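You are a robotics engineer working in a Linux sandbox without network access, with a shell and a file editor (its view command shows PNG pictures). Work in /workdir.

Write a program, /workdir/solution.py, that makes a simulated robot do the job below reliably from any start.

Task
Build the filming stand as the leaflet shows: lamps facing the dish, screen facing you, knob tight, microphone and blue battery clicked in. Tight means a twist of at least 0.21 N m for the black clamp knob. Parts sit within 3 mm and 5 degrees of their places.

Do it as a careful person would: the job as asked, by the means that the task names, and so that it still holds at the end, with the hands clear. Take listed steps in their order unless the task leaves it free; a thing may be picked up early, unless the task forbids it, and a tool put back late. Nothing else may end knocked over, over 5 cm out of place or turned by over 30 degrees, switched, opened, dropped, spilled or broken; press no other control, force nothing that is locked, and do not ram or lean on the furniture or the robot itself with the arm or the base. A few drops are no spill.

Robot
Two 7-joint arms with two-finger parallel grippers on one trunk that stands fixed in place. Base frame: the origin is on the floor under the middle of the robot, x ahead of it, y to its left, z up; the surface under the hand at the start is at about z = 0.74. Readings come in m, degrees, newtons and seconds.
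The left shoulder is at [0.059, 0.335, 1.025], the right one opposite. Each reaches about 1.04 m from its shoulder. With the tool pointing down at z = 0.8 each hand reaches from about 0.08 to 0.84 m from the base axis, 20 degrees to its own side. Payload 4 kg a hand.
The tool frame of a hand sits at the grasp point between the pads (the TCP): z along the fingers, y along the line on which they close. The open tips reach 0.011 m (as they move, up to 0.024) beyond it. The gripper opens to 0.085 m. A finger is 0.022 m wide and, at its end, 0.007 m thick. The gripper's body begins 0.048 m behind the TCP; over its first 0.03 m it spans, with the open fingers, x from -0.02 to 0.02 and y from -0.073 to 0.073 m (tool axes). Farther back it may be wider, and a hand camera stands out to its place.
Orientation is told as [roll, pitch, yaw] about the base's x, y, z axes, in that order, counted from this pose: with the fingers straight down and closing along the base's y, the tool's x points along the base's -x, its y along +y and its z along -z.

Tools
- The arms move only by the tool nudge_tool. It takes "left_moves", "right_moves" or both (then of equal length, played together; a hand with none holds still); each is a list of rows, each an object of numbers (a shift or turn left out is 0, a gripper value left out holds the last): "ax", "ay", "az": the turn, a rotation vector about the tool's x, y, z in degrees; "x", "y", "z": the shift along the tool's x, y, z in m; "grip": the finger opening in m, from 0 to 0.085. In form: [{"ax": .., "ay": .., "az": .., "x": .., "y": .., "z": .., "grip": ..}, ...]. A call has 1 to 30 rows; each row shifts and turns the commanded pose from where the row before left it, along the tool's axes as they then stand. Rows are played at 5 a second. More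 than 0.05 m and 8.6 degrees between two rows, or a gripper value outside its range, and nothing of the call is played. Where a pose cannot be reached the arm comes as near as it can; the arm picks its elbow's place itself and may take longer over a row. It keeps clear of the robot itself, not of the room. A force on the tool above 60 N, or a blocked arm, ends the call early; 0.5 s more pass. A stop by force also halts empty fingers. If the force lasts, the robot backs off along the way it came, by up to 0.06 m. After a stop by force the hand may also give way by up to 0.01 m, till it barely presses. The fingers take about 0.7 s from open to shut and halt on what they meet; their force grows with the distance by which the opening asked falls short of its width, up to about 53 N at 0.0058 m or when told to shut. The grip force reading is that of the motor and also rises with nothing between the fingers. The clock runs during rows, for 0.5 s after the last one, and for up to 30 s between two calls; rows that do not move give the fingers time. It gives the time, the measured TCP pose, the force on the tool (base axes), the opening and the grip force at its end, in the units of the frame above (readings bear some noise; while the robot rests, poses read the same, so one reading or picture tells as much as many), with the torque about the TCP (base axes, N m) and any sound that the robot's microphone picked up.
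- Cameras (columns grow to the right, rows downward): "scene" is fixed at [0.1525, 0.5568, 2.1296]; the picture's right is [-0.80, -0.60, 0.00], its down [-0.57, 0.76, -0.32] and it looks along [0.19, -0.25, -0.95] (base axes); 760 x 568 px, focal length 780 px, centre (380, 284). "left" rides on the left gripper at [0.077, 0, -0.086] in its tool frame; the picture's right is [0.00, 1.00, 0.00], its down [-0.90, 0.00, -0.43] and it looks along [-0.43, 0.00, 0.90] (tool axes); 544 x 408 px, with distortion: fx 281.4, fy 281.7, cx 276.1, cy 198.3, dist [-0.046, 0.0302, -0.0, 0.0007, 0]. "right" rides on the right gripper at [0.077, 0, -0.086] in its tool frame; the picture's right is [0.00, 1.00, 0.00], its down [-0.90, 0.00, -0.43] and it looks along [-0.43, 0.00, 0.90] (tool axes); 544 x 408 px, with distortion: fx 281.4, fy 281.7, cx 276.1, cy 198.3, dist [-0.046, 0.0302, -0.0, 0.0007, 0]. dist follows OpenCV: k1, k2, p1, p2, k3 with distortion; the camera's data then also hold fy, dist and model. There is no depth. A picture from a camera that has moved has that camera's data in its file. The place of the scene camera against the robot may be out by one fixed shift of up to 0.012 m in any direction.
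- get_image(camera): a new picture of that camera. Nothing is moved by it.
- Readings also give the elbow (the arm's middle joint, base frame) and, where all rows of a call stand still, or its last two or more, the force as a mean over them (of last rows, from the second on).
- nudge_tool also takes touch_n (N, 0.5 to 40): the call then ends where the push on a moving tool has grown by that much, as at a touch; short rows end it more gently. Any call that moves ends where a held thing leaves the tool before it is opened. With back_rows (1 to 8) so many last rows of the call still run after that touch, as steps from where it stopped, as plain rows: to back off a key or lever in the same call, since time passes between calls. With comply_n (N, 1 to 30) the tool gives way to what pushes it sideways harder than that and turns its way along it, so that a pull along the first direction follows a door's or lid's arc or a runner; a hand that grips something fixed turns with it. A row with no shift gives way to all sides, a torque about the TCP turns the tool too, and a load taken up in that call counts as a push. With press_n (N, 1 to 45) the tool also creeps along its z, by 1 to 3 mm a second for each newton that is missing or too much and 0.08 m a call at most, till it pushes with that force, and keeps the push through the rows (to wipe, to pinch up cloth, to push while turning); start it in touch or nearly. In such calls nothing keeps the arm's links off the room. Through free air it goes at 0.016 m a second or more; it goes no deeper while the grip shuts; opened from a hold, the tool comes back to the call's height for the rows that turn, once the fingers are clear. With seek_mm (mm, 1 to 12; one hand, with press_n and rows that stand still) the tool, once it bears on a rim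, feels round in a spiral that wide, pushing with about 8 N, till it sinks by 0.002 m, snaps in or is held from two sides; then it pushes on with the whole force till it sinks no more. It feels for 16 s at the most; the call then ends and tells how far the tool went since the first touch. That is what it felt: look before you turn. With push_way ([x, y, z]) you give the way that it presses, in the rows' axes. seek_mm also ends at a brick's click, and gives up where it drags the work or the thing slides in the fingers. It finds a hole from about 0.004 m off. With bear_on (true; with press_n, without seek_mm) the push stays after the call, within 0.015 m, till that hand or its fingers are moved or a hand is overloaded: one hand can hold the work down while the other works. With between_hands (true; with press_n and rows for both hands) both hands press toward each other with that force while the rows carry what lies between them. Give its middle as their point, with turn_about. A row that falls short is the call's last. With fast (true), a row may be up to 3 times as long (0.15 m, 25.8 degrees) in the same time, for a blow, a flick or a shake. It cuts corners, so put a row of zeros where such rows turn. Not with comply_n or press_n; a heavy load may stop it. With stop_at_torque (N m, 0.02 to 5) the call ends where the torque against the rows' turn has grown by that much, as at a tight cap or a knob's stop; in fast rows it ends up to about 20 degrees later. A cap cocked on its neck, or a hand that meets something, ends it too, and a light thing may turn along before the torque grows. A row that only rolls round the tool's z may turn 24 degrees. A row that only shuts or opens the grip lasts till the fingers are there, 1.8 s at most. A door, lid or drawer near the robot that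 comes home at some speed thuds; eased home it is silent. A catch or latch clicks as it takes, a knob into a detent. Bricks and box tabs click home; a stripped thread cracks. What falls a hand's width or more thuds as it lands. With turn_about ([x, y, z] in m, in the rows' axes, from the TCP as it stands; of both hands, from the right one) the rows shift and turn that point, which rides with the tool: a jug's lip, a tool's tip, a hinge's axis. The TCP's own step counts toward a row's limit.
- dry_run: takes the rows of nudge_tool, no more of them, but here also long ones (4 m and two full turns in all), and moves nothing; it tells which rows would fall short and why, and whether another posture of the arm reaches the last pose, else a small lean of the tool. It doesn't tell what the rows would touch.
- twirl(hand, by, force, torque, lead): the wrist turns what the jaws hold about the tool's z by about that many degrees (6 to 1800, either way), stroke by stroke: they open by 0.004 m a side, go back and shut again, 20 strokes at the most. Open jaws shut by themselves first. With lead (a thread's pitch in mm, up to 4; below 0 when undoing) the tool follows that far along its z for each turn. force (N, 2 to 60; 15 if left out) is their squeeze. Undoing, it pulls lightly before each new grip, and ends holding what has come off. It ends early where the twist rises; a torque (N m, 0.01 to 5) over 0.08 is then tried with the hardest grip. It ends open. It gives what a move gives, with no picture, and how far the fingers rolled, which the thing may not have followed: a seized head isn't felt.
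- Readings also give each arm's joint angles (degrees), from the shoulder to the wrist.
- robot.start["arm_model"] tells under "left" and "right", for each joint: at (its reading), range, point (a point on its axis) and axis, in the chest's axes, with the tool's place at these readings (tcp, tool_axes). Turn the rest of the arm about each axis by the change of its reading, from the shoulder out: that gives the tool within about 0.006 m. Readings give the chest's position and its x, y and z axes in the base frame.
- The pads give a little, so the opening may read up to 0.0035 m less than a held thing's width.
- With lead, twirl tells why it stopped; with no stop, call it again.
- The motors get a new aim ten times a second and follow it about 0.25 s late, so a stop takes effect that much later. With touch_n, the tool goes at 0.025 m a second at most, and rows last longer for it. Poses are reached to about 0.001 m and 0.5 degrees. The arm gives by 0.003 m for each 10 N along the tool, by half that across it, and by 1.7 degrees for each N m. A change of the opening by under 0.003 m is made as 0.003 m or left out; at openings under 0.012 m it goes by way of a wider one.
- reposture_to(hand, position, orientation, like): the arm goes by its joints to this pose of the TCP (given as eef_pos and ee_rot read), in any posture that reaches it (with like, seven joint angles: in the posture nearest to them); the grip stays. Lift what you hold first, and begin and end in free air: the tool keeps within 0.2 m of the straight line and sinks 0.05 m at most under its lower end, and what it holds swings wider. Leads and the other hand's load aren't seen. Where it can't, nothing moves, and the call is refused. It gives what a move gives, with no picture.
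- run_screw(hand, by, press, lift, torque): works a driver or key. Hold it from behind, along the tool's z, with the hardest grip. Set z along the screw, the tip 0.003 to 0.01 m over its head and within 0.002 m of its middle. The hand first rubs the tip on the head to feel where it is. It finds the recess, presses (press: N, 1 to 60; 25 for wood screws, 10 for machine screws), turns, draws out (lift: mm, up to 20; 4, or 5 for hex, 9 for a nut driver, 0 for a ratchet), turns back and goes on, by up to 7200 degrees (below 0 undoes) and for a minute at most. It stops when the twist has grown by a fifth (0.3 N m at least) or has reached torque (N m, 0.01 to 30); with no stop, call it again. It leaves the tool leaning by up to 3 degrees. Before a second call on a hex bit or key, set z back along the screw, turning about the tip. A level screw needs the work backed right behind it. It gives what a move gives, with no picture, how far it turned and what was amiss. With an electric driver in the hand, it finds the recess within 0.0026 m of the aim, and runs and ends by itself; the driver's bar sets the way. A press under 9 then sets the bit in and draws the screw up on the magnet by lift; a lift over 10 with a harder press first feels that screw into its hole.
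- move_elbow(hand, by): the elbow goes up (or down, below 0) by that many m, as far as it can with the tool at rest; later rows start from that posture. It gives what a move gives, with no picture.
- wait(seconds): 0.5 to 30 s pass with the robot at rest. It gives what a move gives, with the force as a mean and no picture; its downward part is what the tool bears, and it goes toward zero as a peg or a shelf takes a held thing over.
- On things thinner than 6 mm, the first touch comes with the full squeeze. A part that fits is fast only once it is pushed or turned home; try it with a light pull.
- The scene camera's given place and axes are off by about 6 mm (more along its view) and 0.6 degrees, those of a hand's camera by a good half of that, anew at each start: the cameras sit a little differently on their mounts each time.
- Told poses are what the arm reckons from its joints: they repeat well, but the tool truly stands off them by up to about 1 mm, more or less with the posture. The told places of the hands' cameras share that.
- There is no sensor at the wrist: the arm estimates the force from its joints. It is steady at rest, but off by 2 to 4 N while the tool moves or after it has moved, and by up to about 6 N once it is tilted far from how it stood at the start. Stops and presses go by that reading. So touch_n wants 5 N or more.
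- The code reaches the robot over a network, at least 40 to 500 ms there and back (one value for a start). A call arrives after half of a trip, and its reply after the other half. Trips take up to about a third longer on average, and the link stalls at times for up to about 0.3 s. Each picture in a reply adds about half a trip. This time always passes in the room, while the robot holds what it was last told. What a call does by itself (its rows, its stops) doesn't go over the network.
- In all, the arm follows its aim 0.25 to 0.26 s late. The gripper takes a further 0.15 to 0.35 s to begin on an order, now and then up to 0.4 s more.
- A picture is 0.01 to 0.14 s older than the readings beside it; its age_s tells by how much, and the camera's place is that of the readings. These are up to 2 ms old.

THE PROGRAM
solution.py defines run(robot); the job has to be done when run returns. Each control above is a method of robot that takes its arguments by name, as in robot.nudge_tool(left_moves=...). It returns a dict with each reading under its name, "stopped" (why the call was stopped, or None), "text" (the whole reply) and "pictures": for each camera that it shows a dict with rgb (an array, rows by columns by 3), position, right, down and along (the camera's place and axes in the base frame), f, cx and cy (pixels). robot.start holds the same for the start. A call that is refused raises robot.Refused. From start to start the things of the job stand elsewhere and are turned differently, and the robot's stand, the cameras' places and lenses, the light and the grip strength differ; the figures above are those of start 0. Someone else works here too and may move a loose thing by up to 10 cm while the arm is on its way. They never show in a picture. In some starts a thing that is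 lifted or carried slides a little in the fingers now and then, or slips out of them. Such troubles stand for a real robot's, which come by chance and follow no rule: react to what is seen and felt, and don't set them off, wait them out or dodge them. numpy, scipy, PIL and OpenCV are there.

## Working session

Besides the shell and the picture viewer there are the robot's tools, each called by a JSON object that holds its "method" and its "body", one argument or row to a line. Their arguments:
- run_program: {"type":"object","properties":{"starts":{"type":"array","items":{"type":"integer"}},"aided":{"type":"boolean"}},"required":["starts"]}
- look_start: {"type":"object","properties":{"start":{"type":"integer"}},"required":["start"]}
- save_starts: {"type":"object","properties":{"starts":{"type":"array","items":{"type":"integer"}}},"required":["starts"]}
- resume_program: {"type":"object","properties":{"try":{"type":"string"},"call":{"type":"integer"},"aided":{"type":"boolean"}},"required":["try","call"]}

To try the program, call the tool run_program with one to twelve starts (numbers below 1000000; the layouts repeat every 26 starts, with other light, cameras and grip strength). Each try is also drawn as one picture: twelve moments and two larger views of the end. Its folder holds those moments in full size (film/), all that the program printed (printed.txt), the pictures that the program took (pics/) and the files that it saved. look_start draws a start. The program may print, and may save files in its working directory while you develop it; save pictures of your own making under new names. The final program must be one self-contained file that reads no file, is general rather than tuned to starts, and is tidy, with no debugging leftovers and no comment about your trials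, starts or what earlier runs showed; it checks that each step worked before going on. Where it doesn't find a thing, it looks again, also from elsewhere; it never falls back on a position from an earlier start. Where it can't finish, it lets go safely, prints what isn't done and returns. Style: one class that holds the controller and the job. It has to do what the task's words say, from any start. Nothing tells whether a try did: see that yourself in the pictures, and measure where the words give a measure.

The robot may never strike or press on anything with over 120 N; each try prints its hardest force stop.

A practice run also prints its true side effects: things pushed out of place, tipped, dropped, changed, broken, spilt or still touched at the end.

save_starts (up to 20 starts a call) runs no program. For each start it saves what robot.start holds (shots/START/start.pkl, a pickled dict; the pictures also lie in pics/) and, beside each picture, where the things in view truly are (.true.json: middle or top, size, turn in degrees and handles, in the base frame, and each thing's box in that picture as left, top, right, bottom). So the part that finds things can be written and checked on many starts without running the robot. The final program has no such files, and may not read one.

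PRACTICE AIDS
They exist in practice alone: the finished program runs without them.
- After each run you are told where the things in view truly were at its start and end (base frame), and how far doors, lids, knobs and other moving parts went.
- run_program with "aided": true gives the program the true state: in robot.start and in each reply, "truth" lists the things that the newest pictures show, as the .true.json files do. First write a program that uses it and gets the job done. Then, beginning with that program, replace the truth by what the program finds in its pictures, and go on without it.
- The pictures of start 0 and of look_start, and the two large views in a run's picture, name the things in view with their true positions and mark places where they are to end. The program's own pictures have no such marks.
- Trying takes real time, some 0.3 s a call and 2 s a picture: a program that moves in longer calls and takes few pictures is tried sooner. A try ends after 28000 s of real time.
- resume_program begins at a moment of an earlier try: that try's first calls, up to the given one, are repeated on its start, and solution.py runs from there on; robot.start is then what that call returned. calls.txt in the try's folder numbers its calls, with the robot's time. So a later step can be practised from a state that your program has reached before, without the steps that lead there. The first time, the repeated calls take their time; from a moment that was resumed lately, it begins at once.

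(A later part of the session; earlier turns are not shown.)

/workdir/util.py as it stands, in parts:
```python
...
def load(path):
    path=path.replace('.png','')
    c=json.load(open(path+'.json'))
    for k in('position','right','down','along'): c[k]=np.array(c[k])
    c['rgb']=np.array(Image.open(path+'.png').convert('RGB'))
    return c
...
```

{"method": "run_program", "body": {
  "starts": [26,27,29,35],
  "aided": true
}}

```text
start 26: the program ran to its end; ended at 68 s after 51 calls; force stops 0; side effects: none; picture: runs/012_start26/film.png
truly, at the start (base frame, m): camera stand base middle [0.539, 0.179, 0.772], turned -85.0 degrees; small tasting dish middle [0.326, 0.38, 0.763], turned 42.0 degrees; white reflector card middle [0.518, 0.565, 0.79], turned -90.0 degrees; blue monitor middle [0.518, 0.41, 0.807], turned -90.0 degrees; white power bank middle [0.468, 0.447, 0.792], turned -9.0 degrees; square column middle [0.598, 0.595, 0.843], turned -90.0 degrees; red boom middle [0.45, 0.584, 0.766], turned -11.0 degrees; small black camera middle [0.302, -0.002, 0.766], turned -9.0 degrees; orange windshield middle [0.494, -0.279, 0.768], turned -95.0 degrees; lamp stalk middle [0.598, 0.51, 0.795], turned -90.0 degrees; grey lamp head middle [0.561, -0.084, 0.775], turned -90.0 degrees; yellow lamp battery middle [0.567, -0.165, 0.77], turned -153.0 degrees; lamp diffuser middle [0.603, -0.034, 0.781], turned -91.0 degrees; lamp stalk middle [0.598, 0.45, 0.795], turned -90.0 degrees; grey lamp head middle [0.419, -0.046, 0.775], turned -97.0 degrees; yellow lamp battery middle [0.455, -0.187, 0.77], turned -116.0 degrees
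truly, at the end (base frame, m): camera stand base middle [0.539, 0.179, 0.772], turned -85.0 degrees; small tasting dish middle [0.326, 0.38, 0.763], turned 42.0 degrees; white reflector card middle [0.518, 0.565, 0.79], turned -90.0 degrees; blue monitor middle [0.518, 0.41, 0.807], turned -90.0 degrees; white power bank middle [0.468, 0.447, 0.792], turned -9.0 degrees; square column middle [0.598, 0.595, 0.843], turned -90.0 degrees; red boom middle [0.45, 0.584, 0.766], turned -11.0 degrees; small black camera middle [0.302, -0.002, 0.766], turned -9.0 degrees; orange windshield middle [0.494, -0.279, 0.768], turned -95.0 degrees; lamp stalk middle [0.598, 0.51, 0.795], turned -90.0 degrees; grey lamp head middle [0.561, -0.084, 0.775], turned -90.0 degrees; yellow lamp battery middle [0.567, -0.165, 0.77], turned -153.0 degrees; lamp diffuser middle [0.603, -0.034, 0.781], turned -91.0 degrees; lamp stalk middle [0.598, 0.45, 0.795], turned -90.0 degrees; grey lamp head middle [0.419, -0.046, 0.775], turned -97.0 degrees; yellow lamp battery middle [0.455, -0.187, 0.77], turned -116.0 degrees
-31.  82.  27.  70.  99.] [ 1. -0.  1.  0. -0. -0.  0.]
base plan 0.04 cost 0.1 left 9 23.1 None [ 1. -1.  0.] 0.2 [  8.  41. -28.  78.  26.  73.  35.] [-0. -0. -1.  0.  0.  0.  0.]
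tray plan 0.01 cost 0.0 left 8 25.9 None [ 0. -1.  0.] 0.2 [-30.  20. -10.  95.   7.  75.  17.] [ 0. -0.  0.  0. -0. -0.  0.]
tray plan 0.02 cost 0.6 left 6 28.1 None [0. 2. 0.] 0.1 [-22.  36. -10.  67.   5.  72.  13.] [-1.  0. -1. -0.  0.  0. -0.]
base plan 0.08 cost 0.1 left 7 30.6 None [-1. -1. -1.] 0.2 [  8.  40. -10.  75.   1.  74. -32.] [ 0.  0.  1. -0. -0. -0.  0.]
tray plan 0.03 cost 0.0 left 7 33.0 None [ 1. -1.  0.] 0.3 [ -8.  23.   9.  90. -14.  70. -69.] [-1.  0. -1. -0.  0.  0. -0.]
tray plan 0.06 cost 0.0 left 6 35.3 None [-0.  2.  0.] 0.2 [-36.  42.  12.  57. -15.  89. -43.] [ 1. -0.  1.  0. -1. -0.  1.]
left 8 38.1 None [-1. -0.  0.] 0.5 [-37.   4.  -8.  88.   0.  87.  30.] [ 2.  0.  2. -0.  0.  0. -0.]
tray plan 0.08 cost 0.0 right 5 39.9 None [-0. -0.  0.] 0.2 [ -2.   6. -47. 115.  15.  54. 127.] [-1. -0. -1.  0. -0. -0.  0.]
tray plan 0.03 cost 0.0 right 6 42.2 None [-0.  0.  0.] 0.2 [  2.  39. -38.  70.  30.  70. 140.] [-0. -0. -0.  0. -0. -0.  0.]
base plan 0.07 cost 0.4 right 7 44.7 None [ 2. -0. -1.] 0.4 [ 44.  61. -27.  37.  33.  83. 104.] [-0.  0. -0. -1.  0.  0. -0.]
tray plan 0.08 cost 0.1 right 7 47.2 None [-0. -0. -0.] 0.3 [50. 47. 16. 48. -4. 92. 52.] [-12.   1. -33.  -1.  23.   2. -12.]
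tray plan 0.05 cost 0.0 right 6 49.5 None [-1.  0. -0.] 0.3 [31. 26. 20. 86.  1. 72. 76.] [ 0. -0.  0.  0.  0. -0.  0.]
base plan 0.03 cost 0.7 right 8 52.1 None [ 0. -2. -0.] 0.2 [ 50.  53.  15.  50. -15.  74.  38.] [-0.  0.  0. -0. -0.  0.  0.]
tray plan 0.03 cost 0.0 right 7 54.6 None [1. 1. 0.] 0.3 [ 50.  24.  34.  92. -17.  78. -11.] [ 1. -0.  1.  0. -0.  0. -0.]
tray plan 0.05 cost 0.6 right 6 57.0 None [0. 0. 0.] 0.3 [ 37.  41.  35.  63. -22.  77.  -5.] [-0. -0. -0.  0.  0. -0. -0.]
base plan 0.07 cost 0.4 right 7 59.4 None [ 0. -0.  1.] 0.1 [ 48.  55.  28.  49. -39.  79. -40.] [ 0. -0.  1.  0. -1.  0.  0.]
tray plan 0.03 cost 0.0 right 7 61.9 None [ 0. -0. -1.] 0.3 [ 56.  36.  50.  79. -38.  76. -94.] [-0. -0. -1. -0.  0. -0. -0.]
tray plan 0.02 cost 0.0 right 6 64.1 None [ 0. -0.  0.] 0.3 [ 31.  29.  54.  92. -33.  76. -60.] [-1. -0. -1. -0.  0.  0. -0.]
right 8 66.8 None [ 1.  0. -1.] 0.4 [30. -2. 42. 94.  2. 87. 12.] [ 3. -1.  2.  1.  0. -0. -1.]
1.1000000000000085 None [30.4 -2.2 42.4 94.4  1.5 87.4 12.1]
real 1798927921.4205146 1798927973.1892078 67.9

start 27: the program ran to its end; ended at 72 s after 51 calls; force stops 0; side effects: none; picture: runs/012_start27/film.png
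truly, at the start (base frame, m): camera stand base middle [0.433, 0.077, 0.772], turned 7.0 degrees; small tasting dish middle [0.347, 0.257, 0.763], turned 82.0 degrees; white reflector card middle [0.519, 0.468, 0.79], turned -94.0 degrees; blue monitor middle [0.508, 0.314, 0.807], turned -94.0 degrees; white power bank middle [0.681, 0.346, 0.75], turned 89.0 degrees; square column middle [0.6, 0.493, 0.843], turned -94.0 degrees; red boom middle [0.437, 0.429, 0.766], turned -175.0 degrees; small black camera middle [0.442, -0.183, 0.773], turned 171.0 degrees; orange windshield middle [0.504, -0.41, 0.762], turned 34.0 degrees; lamp stalk middle [0.595, 0.408, 0.795], turned -94.0 degrees; grey lamp head middle [0.33, -0.17, 0.775], turned -5.0 degrees; yellow lamp battery middle [0.479, -0.048, 0.746], turned 1.0 degrees; lamp diffuser middle [0.593, -0.13, 0.781], turned -90.0 degrees; lamp stalk middle [0.591, 0.348, 0.795], turned -94.0 degrees; grey lamp head middle [0.364, -0.23, 0.775], turned 162.0 degrees; yellow lamp battery middle [0.62, -0.193, 0.77], turned -105.0 degrees
truly, at the end (base frame, m): camera stand base middle [0.433, 0.077, 0.772], turned 7.0 degrees; small tasting dish middle [0.347, 0.257, 0.763], turned 82.0 degrees; white reflector card middle [0.519, 0.468, 0.79], turned -94.0 degrees; blue monitor middle [0.508, 0.314, 0.807], turned -94.0 degrees; white power bank middle [0.681, 0.346, 0.75], turned 89.0 degrees; square column middle [0.6, 0.493, 0.843], turned -94.0 degrees; red boom middle [0.437, 0.429, 0.766], turned -175.0 degrees; small black camera middle [0.442, -0.183, 0.773], turned 171.0 degrees; orange windshield middle [0.504, -0.41, 0.762], turned 34.0 degrees; lamp stalk middle [0.595, 0.408, 0.795], turned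 -94.0 degrees; grey lamp head middle [0.33, -0.17, 0.775], turned -5.0 degrees; yellow lamp battery middle [0.479, -0.048, 0.746], turned 1.0 degrees; lamp diffuser middle [0.593, -0.13, 0.781], turned -90.0 degrees; lamp stalk middle [0.591, 0.348, 0.795], turned -94.0 degrees; grey lamp head middle [0.364, -0.23, 0.775], turned 162.0 degrees; yellow lamp battery middle [0.62, -0.193, 0.77], turned -105.0 degrees
   1.  -8.]
base plan 0.02 cost 0.1 left 8 26.0 None [ 0. -0.  1.] 0.2 [-123.  -37. -145.   88.  -14.   68.   54.] [ 0. -0.  0. -0. -0.  0. -0.]
tray plan 0.03 cost 0.0 left 7 28.4 None [-2.  0.  0.] 0.6 [-150.  -25. -119.  100.  -17.   77.   35.] [-0. -0. -0. -0.  0.  0.  0.]
tray plan 0.10 cost 0.6 left 6 30.7 None [1. 1. 1.] 0.1 [-163.  -40. -127.   72.  -34.   78.   33.] [-0.  0.  0.  0. -0. -0.  0.]
base plan 0.04 cost 0.1 left 8 33.3 None [-1. -1.  1.] 0.3 [-122.  -42. -126.   88.  -38.   78.  -11.] [-0.  0.  0.  0. -0. -0. -0.]
tray plan 0.01 cost 0.0 left 7 35.8 None [ 0.  0. -0.] 0.2 [-141.  -38. -105.   92.  -45.   86.  -49.] [-0. -0.  0. -0. -0.  0.  0.]
tray plan 0.15 cost 0.6 left 6 38.2 None [ 0. -0.  1.] 0.5 [-161.  -43. -104.   86.  -39.   80.  -32.] [ 0.  0. -0.  0.  1. -1. -1.]
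left 8 41.0 None [-1.  1. -0.] 0.5 [-158.   -9. -116.   88.   -8.   88.   42.] [-1. -1.  1. -1. -1.  1.  1.]
tray plan 0.05 cost 0.0 right 5 43.0 None [-0. -0.  1.] 0.2 [ -6.  -5. -28. 124.   2.  51. 157.] [-15.  -1. -13.  -0.  -2.   0.   3.]
tray plan 0.09 cost 0.0 right 6 45.4 None [ 0. -1.  0.] 0.1 [ -3.  31. -24.  79.  17.  63. 157.] [-0.  0. -0.  0. -0. -0. -0.]
base plan 0.02 cost 0.1 right 8 48.0 None [-0.  1. -0.] 0.4 [ 43.  38. -17.  81.  23.  61.  97.] [ 0. -0.  0.  0.  0.  0. -0.]
tray plan 0.02 cost 0.0 right 7 50.5 None [-0.  1. -1.] 0.4 [37. 36.  1. 68.  8. 82. 52.] [-0.  0. -1.  0.  0. -0. -0.]
tray plan 0.03 cost 0.0 right 7 53.1 None [-0.  0.  1.] 0.2 [10. 22.  6. 92.  8. 68. 82.] [ 0. -0. -0.  0.  0. -0. -0.]
base plan 0.03 cost 0.1 right 9 56.0 None [ 0. -0. -0.] 0.1 [51. 47.  2. 61.  3. 81. 25.] [ 0. -0.  0.  0. -0. -0.  0.]
tray plan 0.01 cost 0.0 right 7 58.4 None [-0. -0.  0.] 0.3 [ 30.  17.  22. 100.  -8.  74.  -6.] [ 0.  0.  0. -0.  0.  0. -0.]
tray plan 0.01 cost 0.6 right 6 60.7 None [ 1. -0. -0.] 0.5 [ 23.  35.  22.  71. -12.  72.  -1.] [-0. -0. -0.  0. -0. -0.  0.]
base plan 0.06 cost 0.1 right 8 63.4 None [-0. -0. -1.] 0.2 [ 52.  44.  19.  68. -22.  76. -45.] [ 0.  0.  1.  0. -0.  0.  0.]
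tray plan 0.01 cost 0.0 right 7 66.0 None [0. 1. 1.] 0.4 [ 45.  28.  40.  89. -30.  70. -88.] [-0.  0. -0. -0.  0.  0. -0.]
tray plan 0.02 cost 0.0 right 6 68.3 None [ 0. -1. -0.] 0.2 [ 13.  28.  45.  89. -29.  77. -52.] [-0. -0. -1.  0.  0. -0. -0.]
right 8 70.9 None [ 0.  0. -0.] 0.2 [18. -2. 31. 94.  1. 87. 13.] [ 2. -0.  2.  0.  0. -0. -0.]
1.0999999999999943 None [18.5 -1.8 31.1 94.5  0.8 87.1 12.6]
real 1798927921.391117 1798927976.0461457 72.0

start 29: the program ran to its end; ended at 60 s after 51 calls; force stops 0; side effects: none; picture: runs/012_start29/film.png
truly, at the start (base frame, m): camera stand base middle [0.668, 0.08, 0.772], turned -90.0 degrees; small tasting dish middle [0.487, 0.265, 0.763], turned -64.0 degrees; white reflector card middle [0.668, 0.465, 0.79], turned -90.0 degrees; blue monitor middle [0.668, 0.31, 0.807], turned -90.0 degrees; white power bank middle [0.802, 0.561, 0.782], turned -31.0 degrees; square column middle [0.748, 0.495, 0.843], turned -90.0 degrees; red boom middle [0.582, 0.437, 0.766], turned -14.0 degrees; small black camera middle [0.615, -0.449, 0.76], turned 156.0 degrees; orange windshield middle [0.564, -0.455, 0.759], turned -169.0 degrees; lamp stalk middle [0.748, 0.41, 0.795], turned -90.0 degrees; grey lamp head middle [0.552, -0.104, 0.775], turned -128.0 degrees; yellow lamp battery middle [0.783, -0.408, 0.76], turned -58.0 degrees; lamp diffuser middle [0.734, -0.134, 0.781], turned -86.0 degrees; lamp stalk middle [0.748, 0.35, 0.795], turned -90.0 degrees; grey lamp head middle [0.449, -0.292, 0.77], turned -118.0 degrees; yellow lamp battery middle [0.487, -0.185, 0.77], turned -149.0 degrees
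truly, at the end (base frame, m): camera stand base middle [0.668, 0.08, 0.772], turned -90.0 degrees; small tasting dish middle [0.487, 0.265, 0.763], turned -64.0 degrees; white reflector card middle [0.668, 0.465, 0.79], turned -90.0 degrees; blue monitor middle [0.668, 0.31, 0.807], turned -90.0 degrees; white power bank middle [0.802, 0.561, 0.782], turned -31.0 degrees; square column middle [0.748, 0.495, 0.843], turned -90.0 degrees; red boom middle [0.582, 0.437, 0.766], turned -14.0 degrees; small black camera middle [0.615, -0.449, 0.76], turned 156.0 degrees; orange windshield middle [0.564, -0.455, 0.759], turned -169.0 degrees; lamp stalk middle [0.748, 0.41, 0.795], turned -90.0 degrees; grey lamp head middle [0.552, -0.104, 0.775], turned -128.0 degrees; yellow lamp battery middle [0.783, -0.408, 0.76], turned -58.0 degrees; lamp diffuser middle [0.734, -0.134, 0.781], turned -86.0 degrees; lamp stalk middle [0.748, 0.35, 0.795], turned -90.0 degrees; grey lamp head middle [0.449, -0.292, 0.77], turned -118.0 degrees; yellow lamp battery middle [0.487, -0.185, 0.77], turned -149.0 degrees
2.  36.  87.  86.] [-0.  0. -0.  0. -0. -0.  0.]
base plan 0.02 cost 0.5 left 9 17.2 None [0. 1. 1.] 0.1 [ 21.  53. -29.  56.  39.  79.  27.] [-0. -0.  0. -0. -0.  0.  0.]
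tray plan 0.02 cost 0.0 left 7 19.5 None [-0. -0.  1.] 0.2 [-17.  37. -20.  69.  12.  86.  -2.] [-0.  0. -1. -0.  1.  0. -1.]
tray plan 0.04 cost 1.9 left 5 21.6 None [ 1. -0. -1.] 0.1 [ -1.  55. -16.  34.  24.  86.   7.] [-1. -0. -2.  1.  1. -1. -1.]
base plan 0.01 cost 0.5 left 6 23.9 None [1. 0. 1.] 0.2 [  4.  57. -23.  46.   4.  81. -35.] [ 0. -0.  1.  0. -1.  0.  1.]
tray plan 0.06 cost 0.0 left 7 26.2 None [ 0. -1. -1.] 0.2 [ -2.  42.  -2.  57.  -9.  81. -88.] [-2.  0. -5. -0.  3. -0. -2.]
tray plan 0.02 cost 0.4 left 7 28.6 None [ 0. -0. -0.] 0.2 [-33.  37.  -4.  68. -13.  70. -57.] [ 0.  0.  1. -0. -1.  0.  1.]
left 8 31.3 None [-0. -0.  1.] 0.2 [-90.  19. -83.  87.  19.  91.   8.] [ 43. -14.  64.   1. -18.  -3.  20.]
tray plan 0.05 cost 0.0 right 5 33.0 None [ 0. -0.  0.] 0.4 [-23.  19. -48. 104.  22.  56. 146.] [-0. -0. -0.  0. -0. -0.  0.]
tray plan 0.01 cost 0.3 right 7 35.5 None [-0.  1. -0.] 0.4 [ -2.  56. -38.  36.  34.  84. 161.] [ 0.  0. -0. -0.  0.  1. -0.]
base plan 0.01 cost 0.5 right 7 38.0 None [-0.  1. -0.] 0.4 [ 18.  54. -34.  56.  31.  62. 117.] [-0.  0. -1.  1.  1. -0. -0.]
tray plan 0.06 cost 0.4 right 7 40.4 None [-1.  0. -0.] 0.1 [48. 41. 30. 65. -5. 71. 67.] [-21.  -1. -43.  -1.  29.   3. -19.]
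tray plan 0.05 cost 0.0 right 7 42.7 None [-0.  1.  0.] 0.2 [15. 44. 26. 57. -8. 82. 96.] [ 1. -0.  1.  1. -1. -0.  0.]
base plan 0.02 cost 1.0 right 8 45.1 None [ 2. -1. -1.] 0.2 [ 49.  51.  28.  58. -18.  63.  48.] [-1. -0. -1.  0.  1. -0. -0.]
tray plan 0.02 cost 0.0 right 7 47.5 None [1. 2. 1.] 0.2 [ 32.  40.  45.  70. -26.  90.  10.] [-0. -0. -0. -0.  0.  0. -0.]
tray plan 0.02 cost 1.8 right 5 49.4 None [-0. -0.  0.] 0.6 [ 10.  55.  41.  38. -44.  89.  -1.] [ 0. -0.  1.  0. -0. -0. -0.]
base plan 0.03 cost 1.0 right 8 51.9 None [ 1. -2.  2.] 0.3 [ 50.  54.  42.  59. -42.  68. -26.] [ 1. -0.  1.  1. -0. -0.  1.]
tray plan 0.01 cost 0.0 right 7 54.2 None [-0. -0. -1.] 0.1 [ 34.  51.  57.  53. -51.  93. -82.] [-0. -1. -2.  0.  2. -1. -0.]
tray plan 0.03 cost 0.0 right 7 56.5 None [ 0. -0. -0.] 0.1 [  7.  51.  56.  53. -49.  98. -56.] [ 0. -0. -0.  0.  0. -0.  0.]
right 8 59.2 None [-1.  0.  2.] 0.3 [10. -2. 23. 95.  1. 87. 12.] [32. -2. 30.  0.  2.  1. -2.]
0.8999999999999986 None [10.4 -1.8 22.9 94.9  0.9 86.6 12.5]
real 1798927920.5001445 1798927967.9262114 60.1

start 35: the program ran to its end; ended at 63 s after 51 calls; force stops 0; side effects: none; picture: runs/012_start35/film.png
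truly, at the start (base frame, m): camera stand base middle [0.699, 0.078, 0.772], turned 2.0 degrees; small tasting dish middle [0.512, 0.27, 0.763], turned -174.0 degrees; white reflector card middle [0.71, 0.45, 0.79], turned -95.0 degrees; blue monitor middle [0.697, 0.295, 0.807], turned -95.0 degrees; white power bank middle [0.65, 0.273, 0.792], turned -113.0 degrees; square column middle [0.793, 0.473, 0.843], turned -95.0 degrees; red boom middle [0.534, 0.455, 0.766], turned 151.0 degrees; small black camera middle [0.577, -0.441, 0.76], turned 20.0 degrees; orange windshield middle [0.647, -0.121, 0.768], turned -84.0 degrees; lamp stalk middle [0.785, 0.388, 0.795], turned -95.0 degrees; grey lamp head middle [0.536, -0.106, 0.775], turned -5.0 degrees; yellow lamp battery middle [0.676, -0.051, 0.746], turned -1.0 degrees; lamp diffuser middle [0.784, -0.134, 0.781], turned -91.0 degrees; lamp stalk middle [0.78, 0.328, 0.795], turned -95.0 degrees; grey lamp head middle [0.62, -0.201, 0.775], turned -114.0 degrees; yellow lamp battery middle [0.564, -0.21, 0.77], turned -50.0 degrees
truly, at the end (base frame, m): camera stand base middle [0.699, 0.078, 0.772], turned 2.0 degrees; small tasting dish middle [0.512, 0.27, 0.763], turned -174.0 degrees; white reflector card middle [0.71, 0.45, 0.79], turned -95.0 degrees; blue monitor middle [0.697, 0.295, 0.807], turned -95.0 degrees; white power bank middle [0.65, 0.273, 0.792], turned -113.0 degrees; square column middle [0.793, 0.473, 0.843], turned -95.0 degrees; red boom middle [0.534, 0.455, 0.766], turned 151.0 degrees; small black camera middle [0.577, -0.441, 0.76], turned 20.0 degrees; orange windshield middle [0.647, -0.121, 0.768], turned -84.0 degrees; lamp stalk middle [0.785, 0.388, 0.795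], turned -95.0 degrees; grey lamp head middle [0.536, -0.106, 0.775], turned -5.0 degrees; yellow lamp battery middle [0.676, -0.051, 0.746], turned -1.0 degrees; lamp diffuser middle [0.784, -0.134, 0.781], turned -91.0 degrees; lamp stalk middle [0.78, 0.328, 0.795], turned -95.0 degrees; grey lamp head middle [0.62, -0.201, 0.775], turned -114.0 degrees; yellow lamp battery middle [0.564, -0.21, 0.77], turned -50.0 degrees
 50.  17.  42.  -3.  87. 104.] [ 0.  0.  1. -0. -1.  0.  1.]
base plan 0.03 cost 0.5 left 9 23.6 None [ 0.  1. -2.] 0.2 [39. 55. 22. 48. -3. 76. 51.] [-0.  0. -0. -0.  0.  0. -0.]
tray plan 0.01 cost 0.0 left 7 25.7 None [ 1. -0. -0.] 0.4 [ 11.  43.  35.  61. -20.  92.  20.] [-0. -0. -1. -0.  0.  0. -0.]
tray plan 0.04 cost 2.2 left 5 27.5 None [-0.  0.  0.] 0.1 [ 12.  43.  36.  66. -32.  59.  24.] [-1. -0. -2.  0.  2. -1. -1.]
base plan 0.03 cost 0.6 left 7 29.6 None [1. 1. 0.] 0.4 [ 39.  55.  39.  52. -30.  77. -25.] [ 1. -0.  1.  1. -1. -0.  1.]
tray plan 0.02 cost 0.1 left 7 31.8 None [ 1.  0. -0.] 0.3 [ 16.  53.  51.  46. -48.  96. -73.] [-1. -1. -3. -0.  3. -1. -1.]
tray plan 0.06 cost 0.4 left 7 33.9 None [-0. -1. -1.] 0.2 [ -6.  47.  51.  63. -50.  85. -40.] [-0.  0. -0. -0. -0.  0.  0.]
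left 8 36.4 None [0. 0. 0.] 0.2 [-13.   4.  18.  89.  -1.  87.  31.] [26.  0. 29.  1. -2.  0.  3.]
tray plan 0.02 cost 0.0 right 5 38.0 None [0. 0. 1.] 0.4 [ -6.  20. -26.  97.  14.  56. 154.] [ 0. -0.  0. -0. -0. -0.  0.]
tray plan 0.02 cost 0.6 right 6 40.0 None [-0. -0. -1.] 0.2 [ -1.  40. -22.  72.  26.  48. 154.] [ 1. -0.  1.  0. -1. -0.  0.]
base plan 0.04 cost 0.5 right 7 42.1 None [-0. -0.  0.] 0.3 [ 24.  56. -20.  48.  17.  63. 128.] [-0. -0. -1.  0.  1. -0. -0.]
tray plan 0.06 cost 0.4 right 7 44.2 None [0. 0. 0.] 0.3 [ 50.  49.  44.  54. -19.  78.  75.] [-16.  -4. -42.  -2.  32.  -0. -17.]
tray plan 0.03 cost 0.2 right 7 46.3 None [-0. -1.  1.] 0.4 [ 17.  52.  41.  44. -21.  90.  99.] [ 0.  0.  0. -1. -0.  0.  0.]
base plan 0.01 cost 1.0 right 8 48.8 None [ 0. -1.  0.] 0.4 [ 50.  57.  42.  50. -32.  70.  55.] [-0. -0. -0.  0.  0. -1. -0.]
tray plan 0.04 cost 0.0 right 7 50.9 None [0. 1. 1.] 0.1 [ 32.  48.  55.  59. -36.  98.  13.] [ 0.  0. -0. -0.  0.  0. -0.]
tray plan 0.02 cost 2.2 right 5 52.7 None [-0. -1. -0.] 0.3 [ 34.  49.  56.  65. -45.  65.  17.] [ 0.  0.  1. -0. -0.  1. -0.]
base plan 0.03 cost 1.0 right 7 54.9 None [-0.  1.  1.] 0.4 [ 49.  59.  53.  51. -53.  76. -23.] [ 0. -0. -0.  1.  0. -1.  0.]
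tray plan 0.01 cost 0.4 right 7 57.2 None [ 0. -0. -1.] 0.5 [ 29.  58.  62.  38. -60. 100. -88.] [-1. -0. -2. -1.  1. -0. -0.]
tray plan 0.04 cost 0.3 right 6 59.1 None [1. 1. 2.] 0.3 [  4.  58.  61.  39. -58. 104. -62.] [ 0.  0.  1. -0. -0.  0. -0.]
right 8 61.8 None [0. 0. 0.] 0.3 [10. -2. 23. 94.  0. 87. 13.] [51. -5. 44.  1.  6.  0. -7.]
0.8000000000000043 None [ 9.8 -1.5 22.9 94.3  0.3 87.  13.1]
real 1798927920.7328374 1798927970.3584352 62.6
```

```bash
cd /workdir; ls runs; tail -qn1 runs/01[2-9]*/printed.txt; free -m
```

```text
003_start0
004_start0
005_start8
006_start8
007_start8
008_start8
009_start8
010_start8
011_start8
012_start26
012_start27
012_start29
012_start35
real 1798927921.4205146 1798927973.1892078 67.9
real 1798927921.391117 1798927976.0461457 72.0
real 1798927920.5001445 1798927967.9262114 60.1
real 1798927920.7328374 1798927970.3584352 62.6
               total        used        free      shared  buff/cache   available
Mem:            3984         310        3534          13         359        3674
Swap:              0           0           0
```

```bash
cd /workdir
cat > tmp/sh.py <<'E'
import pickle,sys,numpy as np
from PIL import Image
T=[]
for a in sys.argv[1:]:
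    r,idx=a.split(':');L=pickle.load(open(f'runs/{r}/log.pkl','rb'))
    T+=[L[int(i)]['pic']['rgb'][::-1,::-1] for i in idx.split(',')]
nc=3
while len(T)%nc:T.append(T[0]*0)
Image.fromarray(np.vstack([np.hstack(T[i:i+nc]) for i in range(0,len(T),nc)])).save('tmp/m.png')
E
python tmp/sh.py 012_start27:2,3,4,16,18 012_start29:5,16,21 012_start35:7
```

```text
(no output)
```

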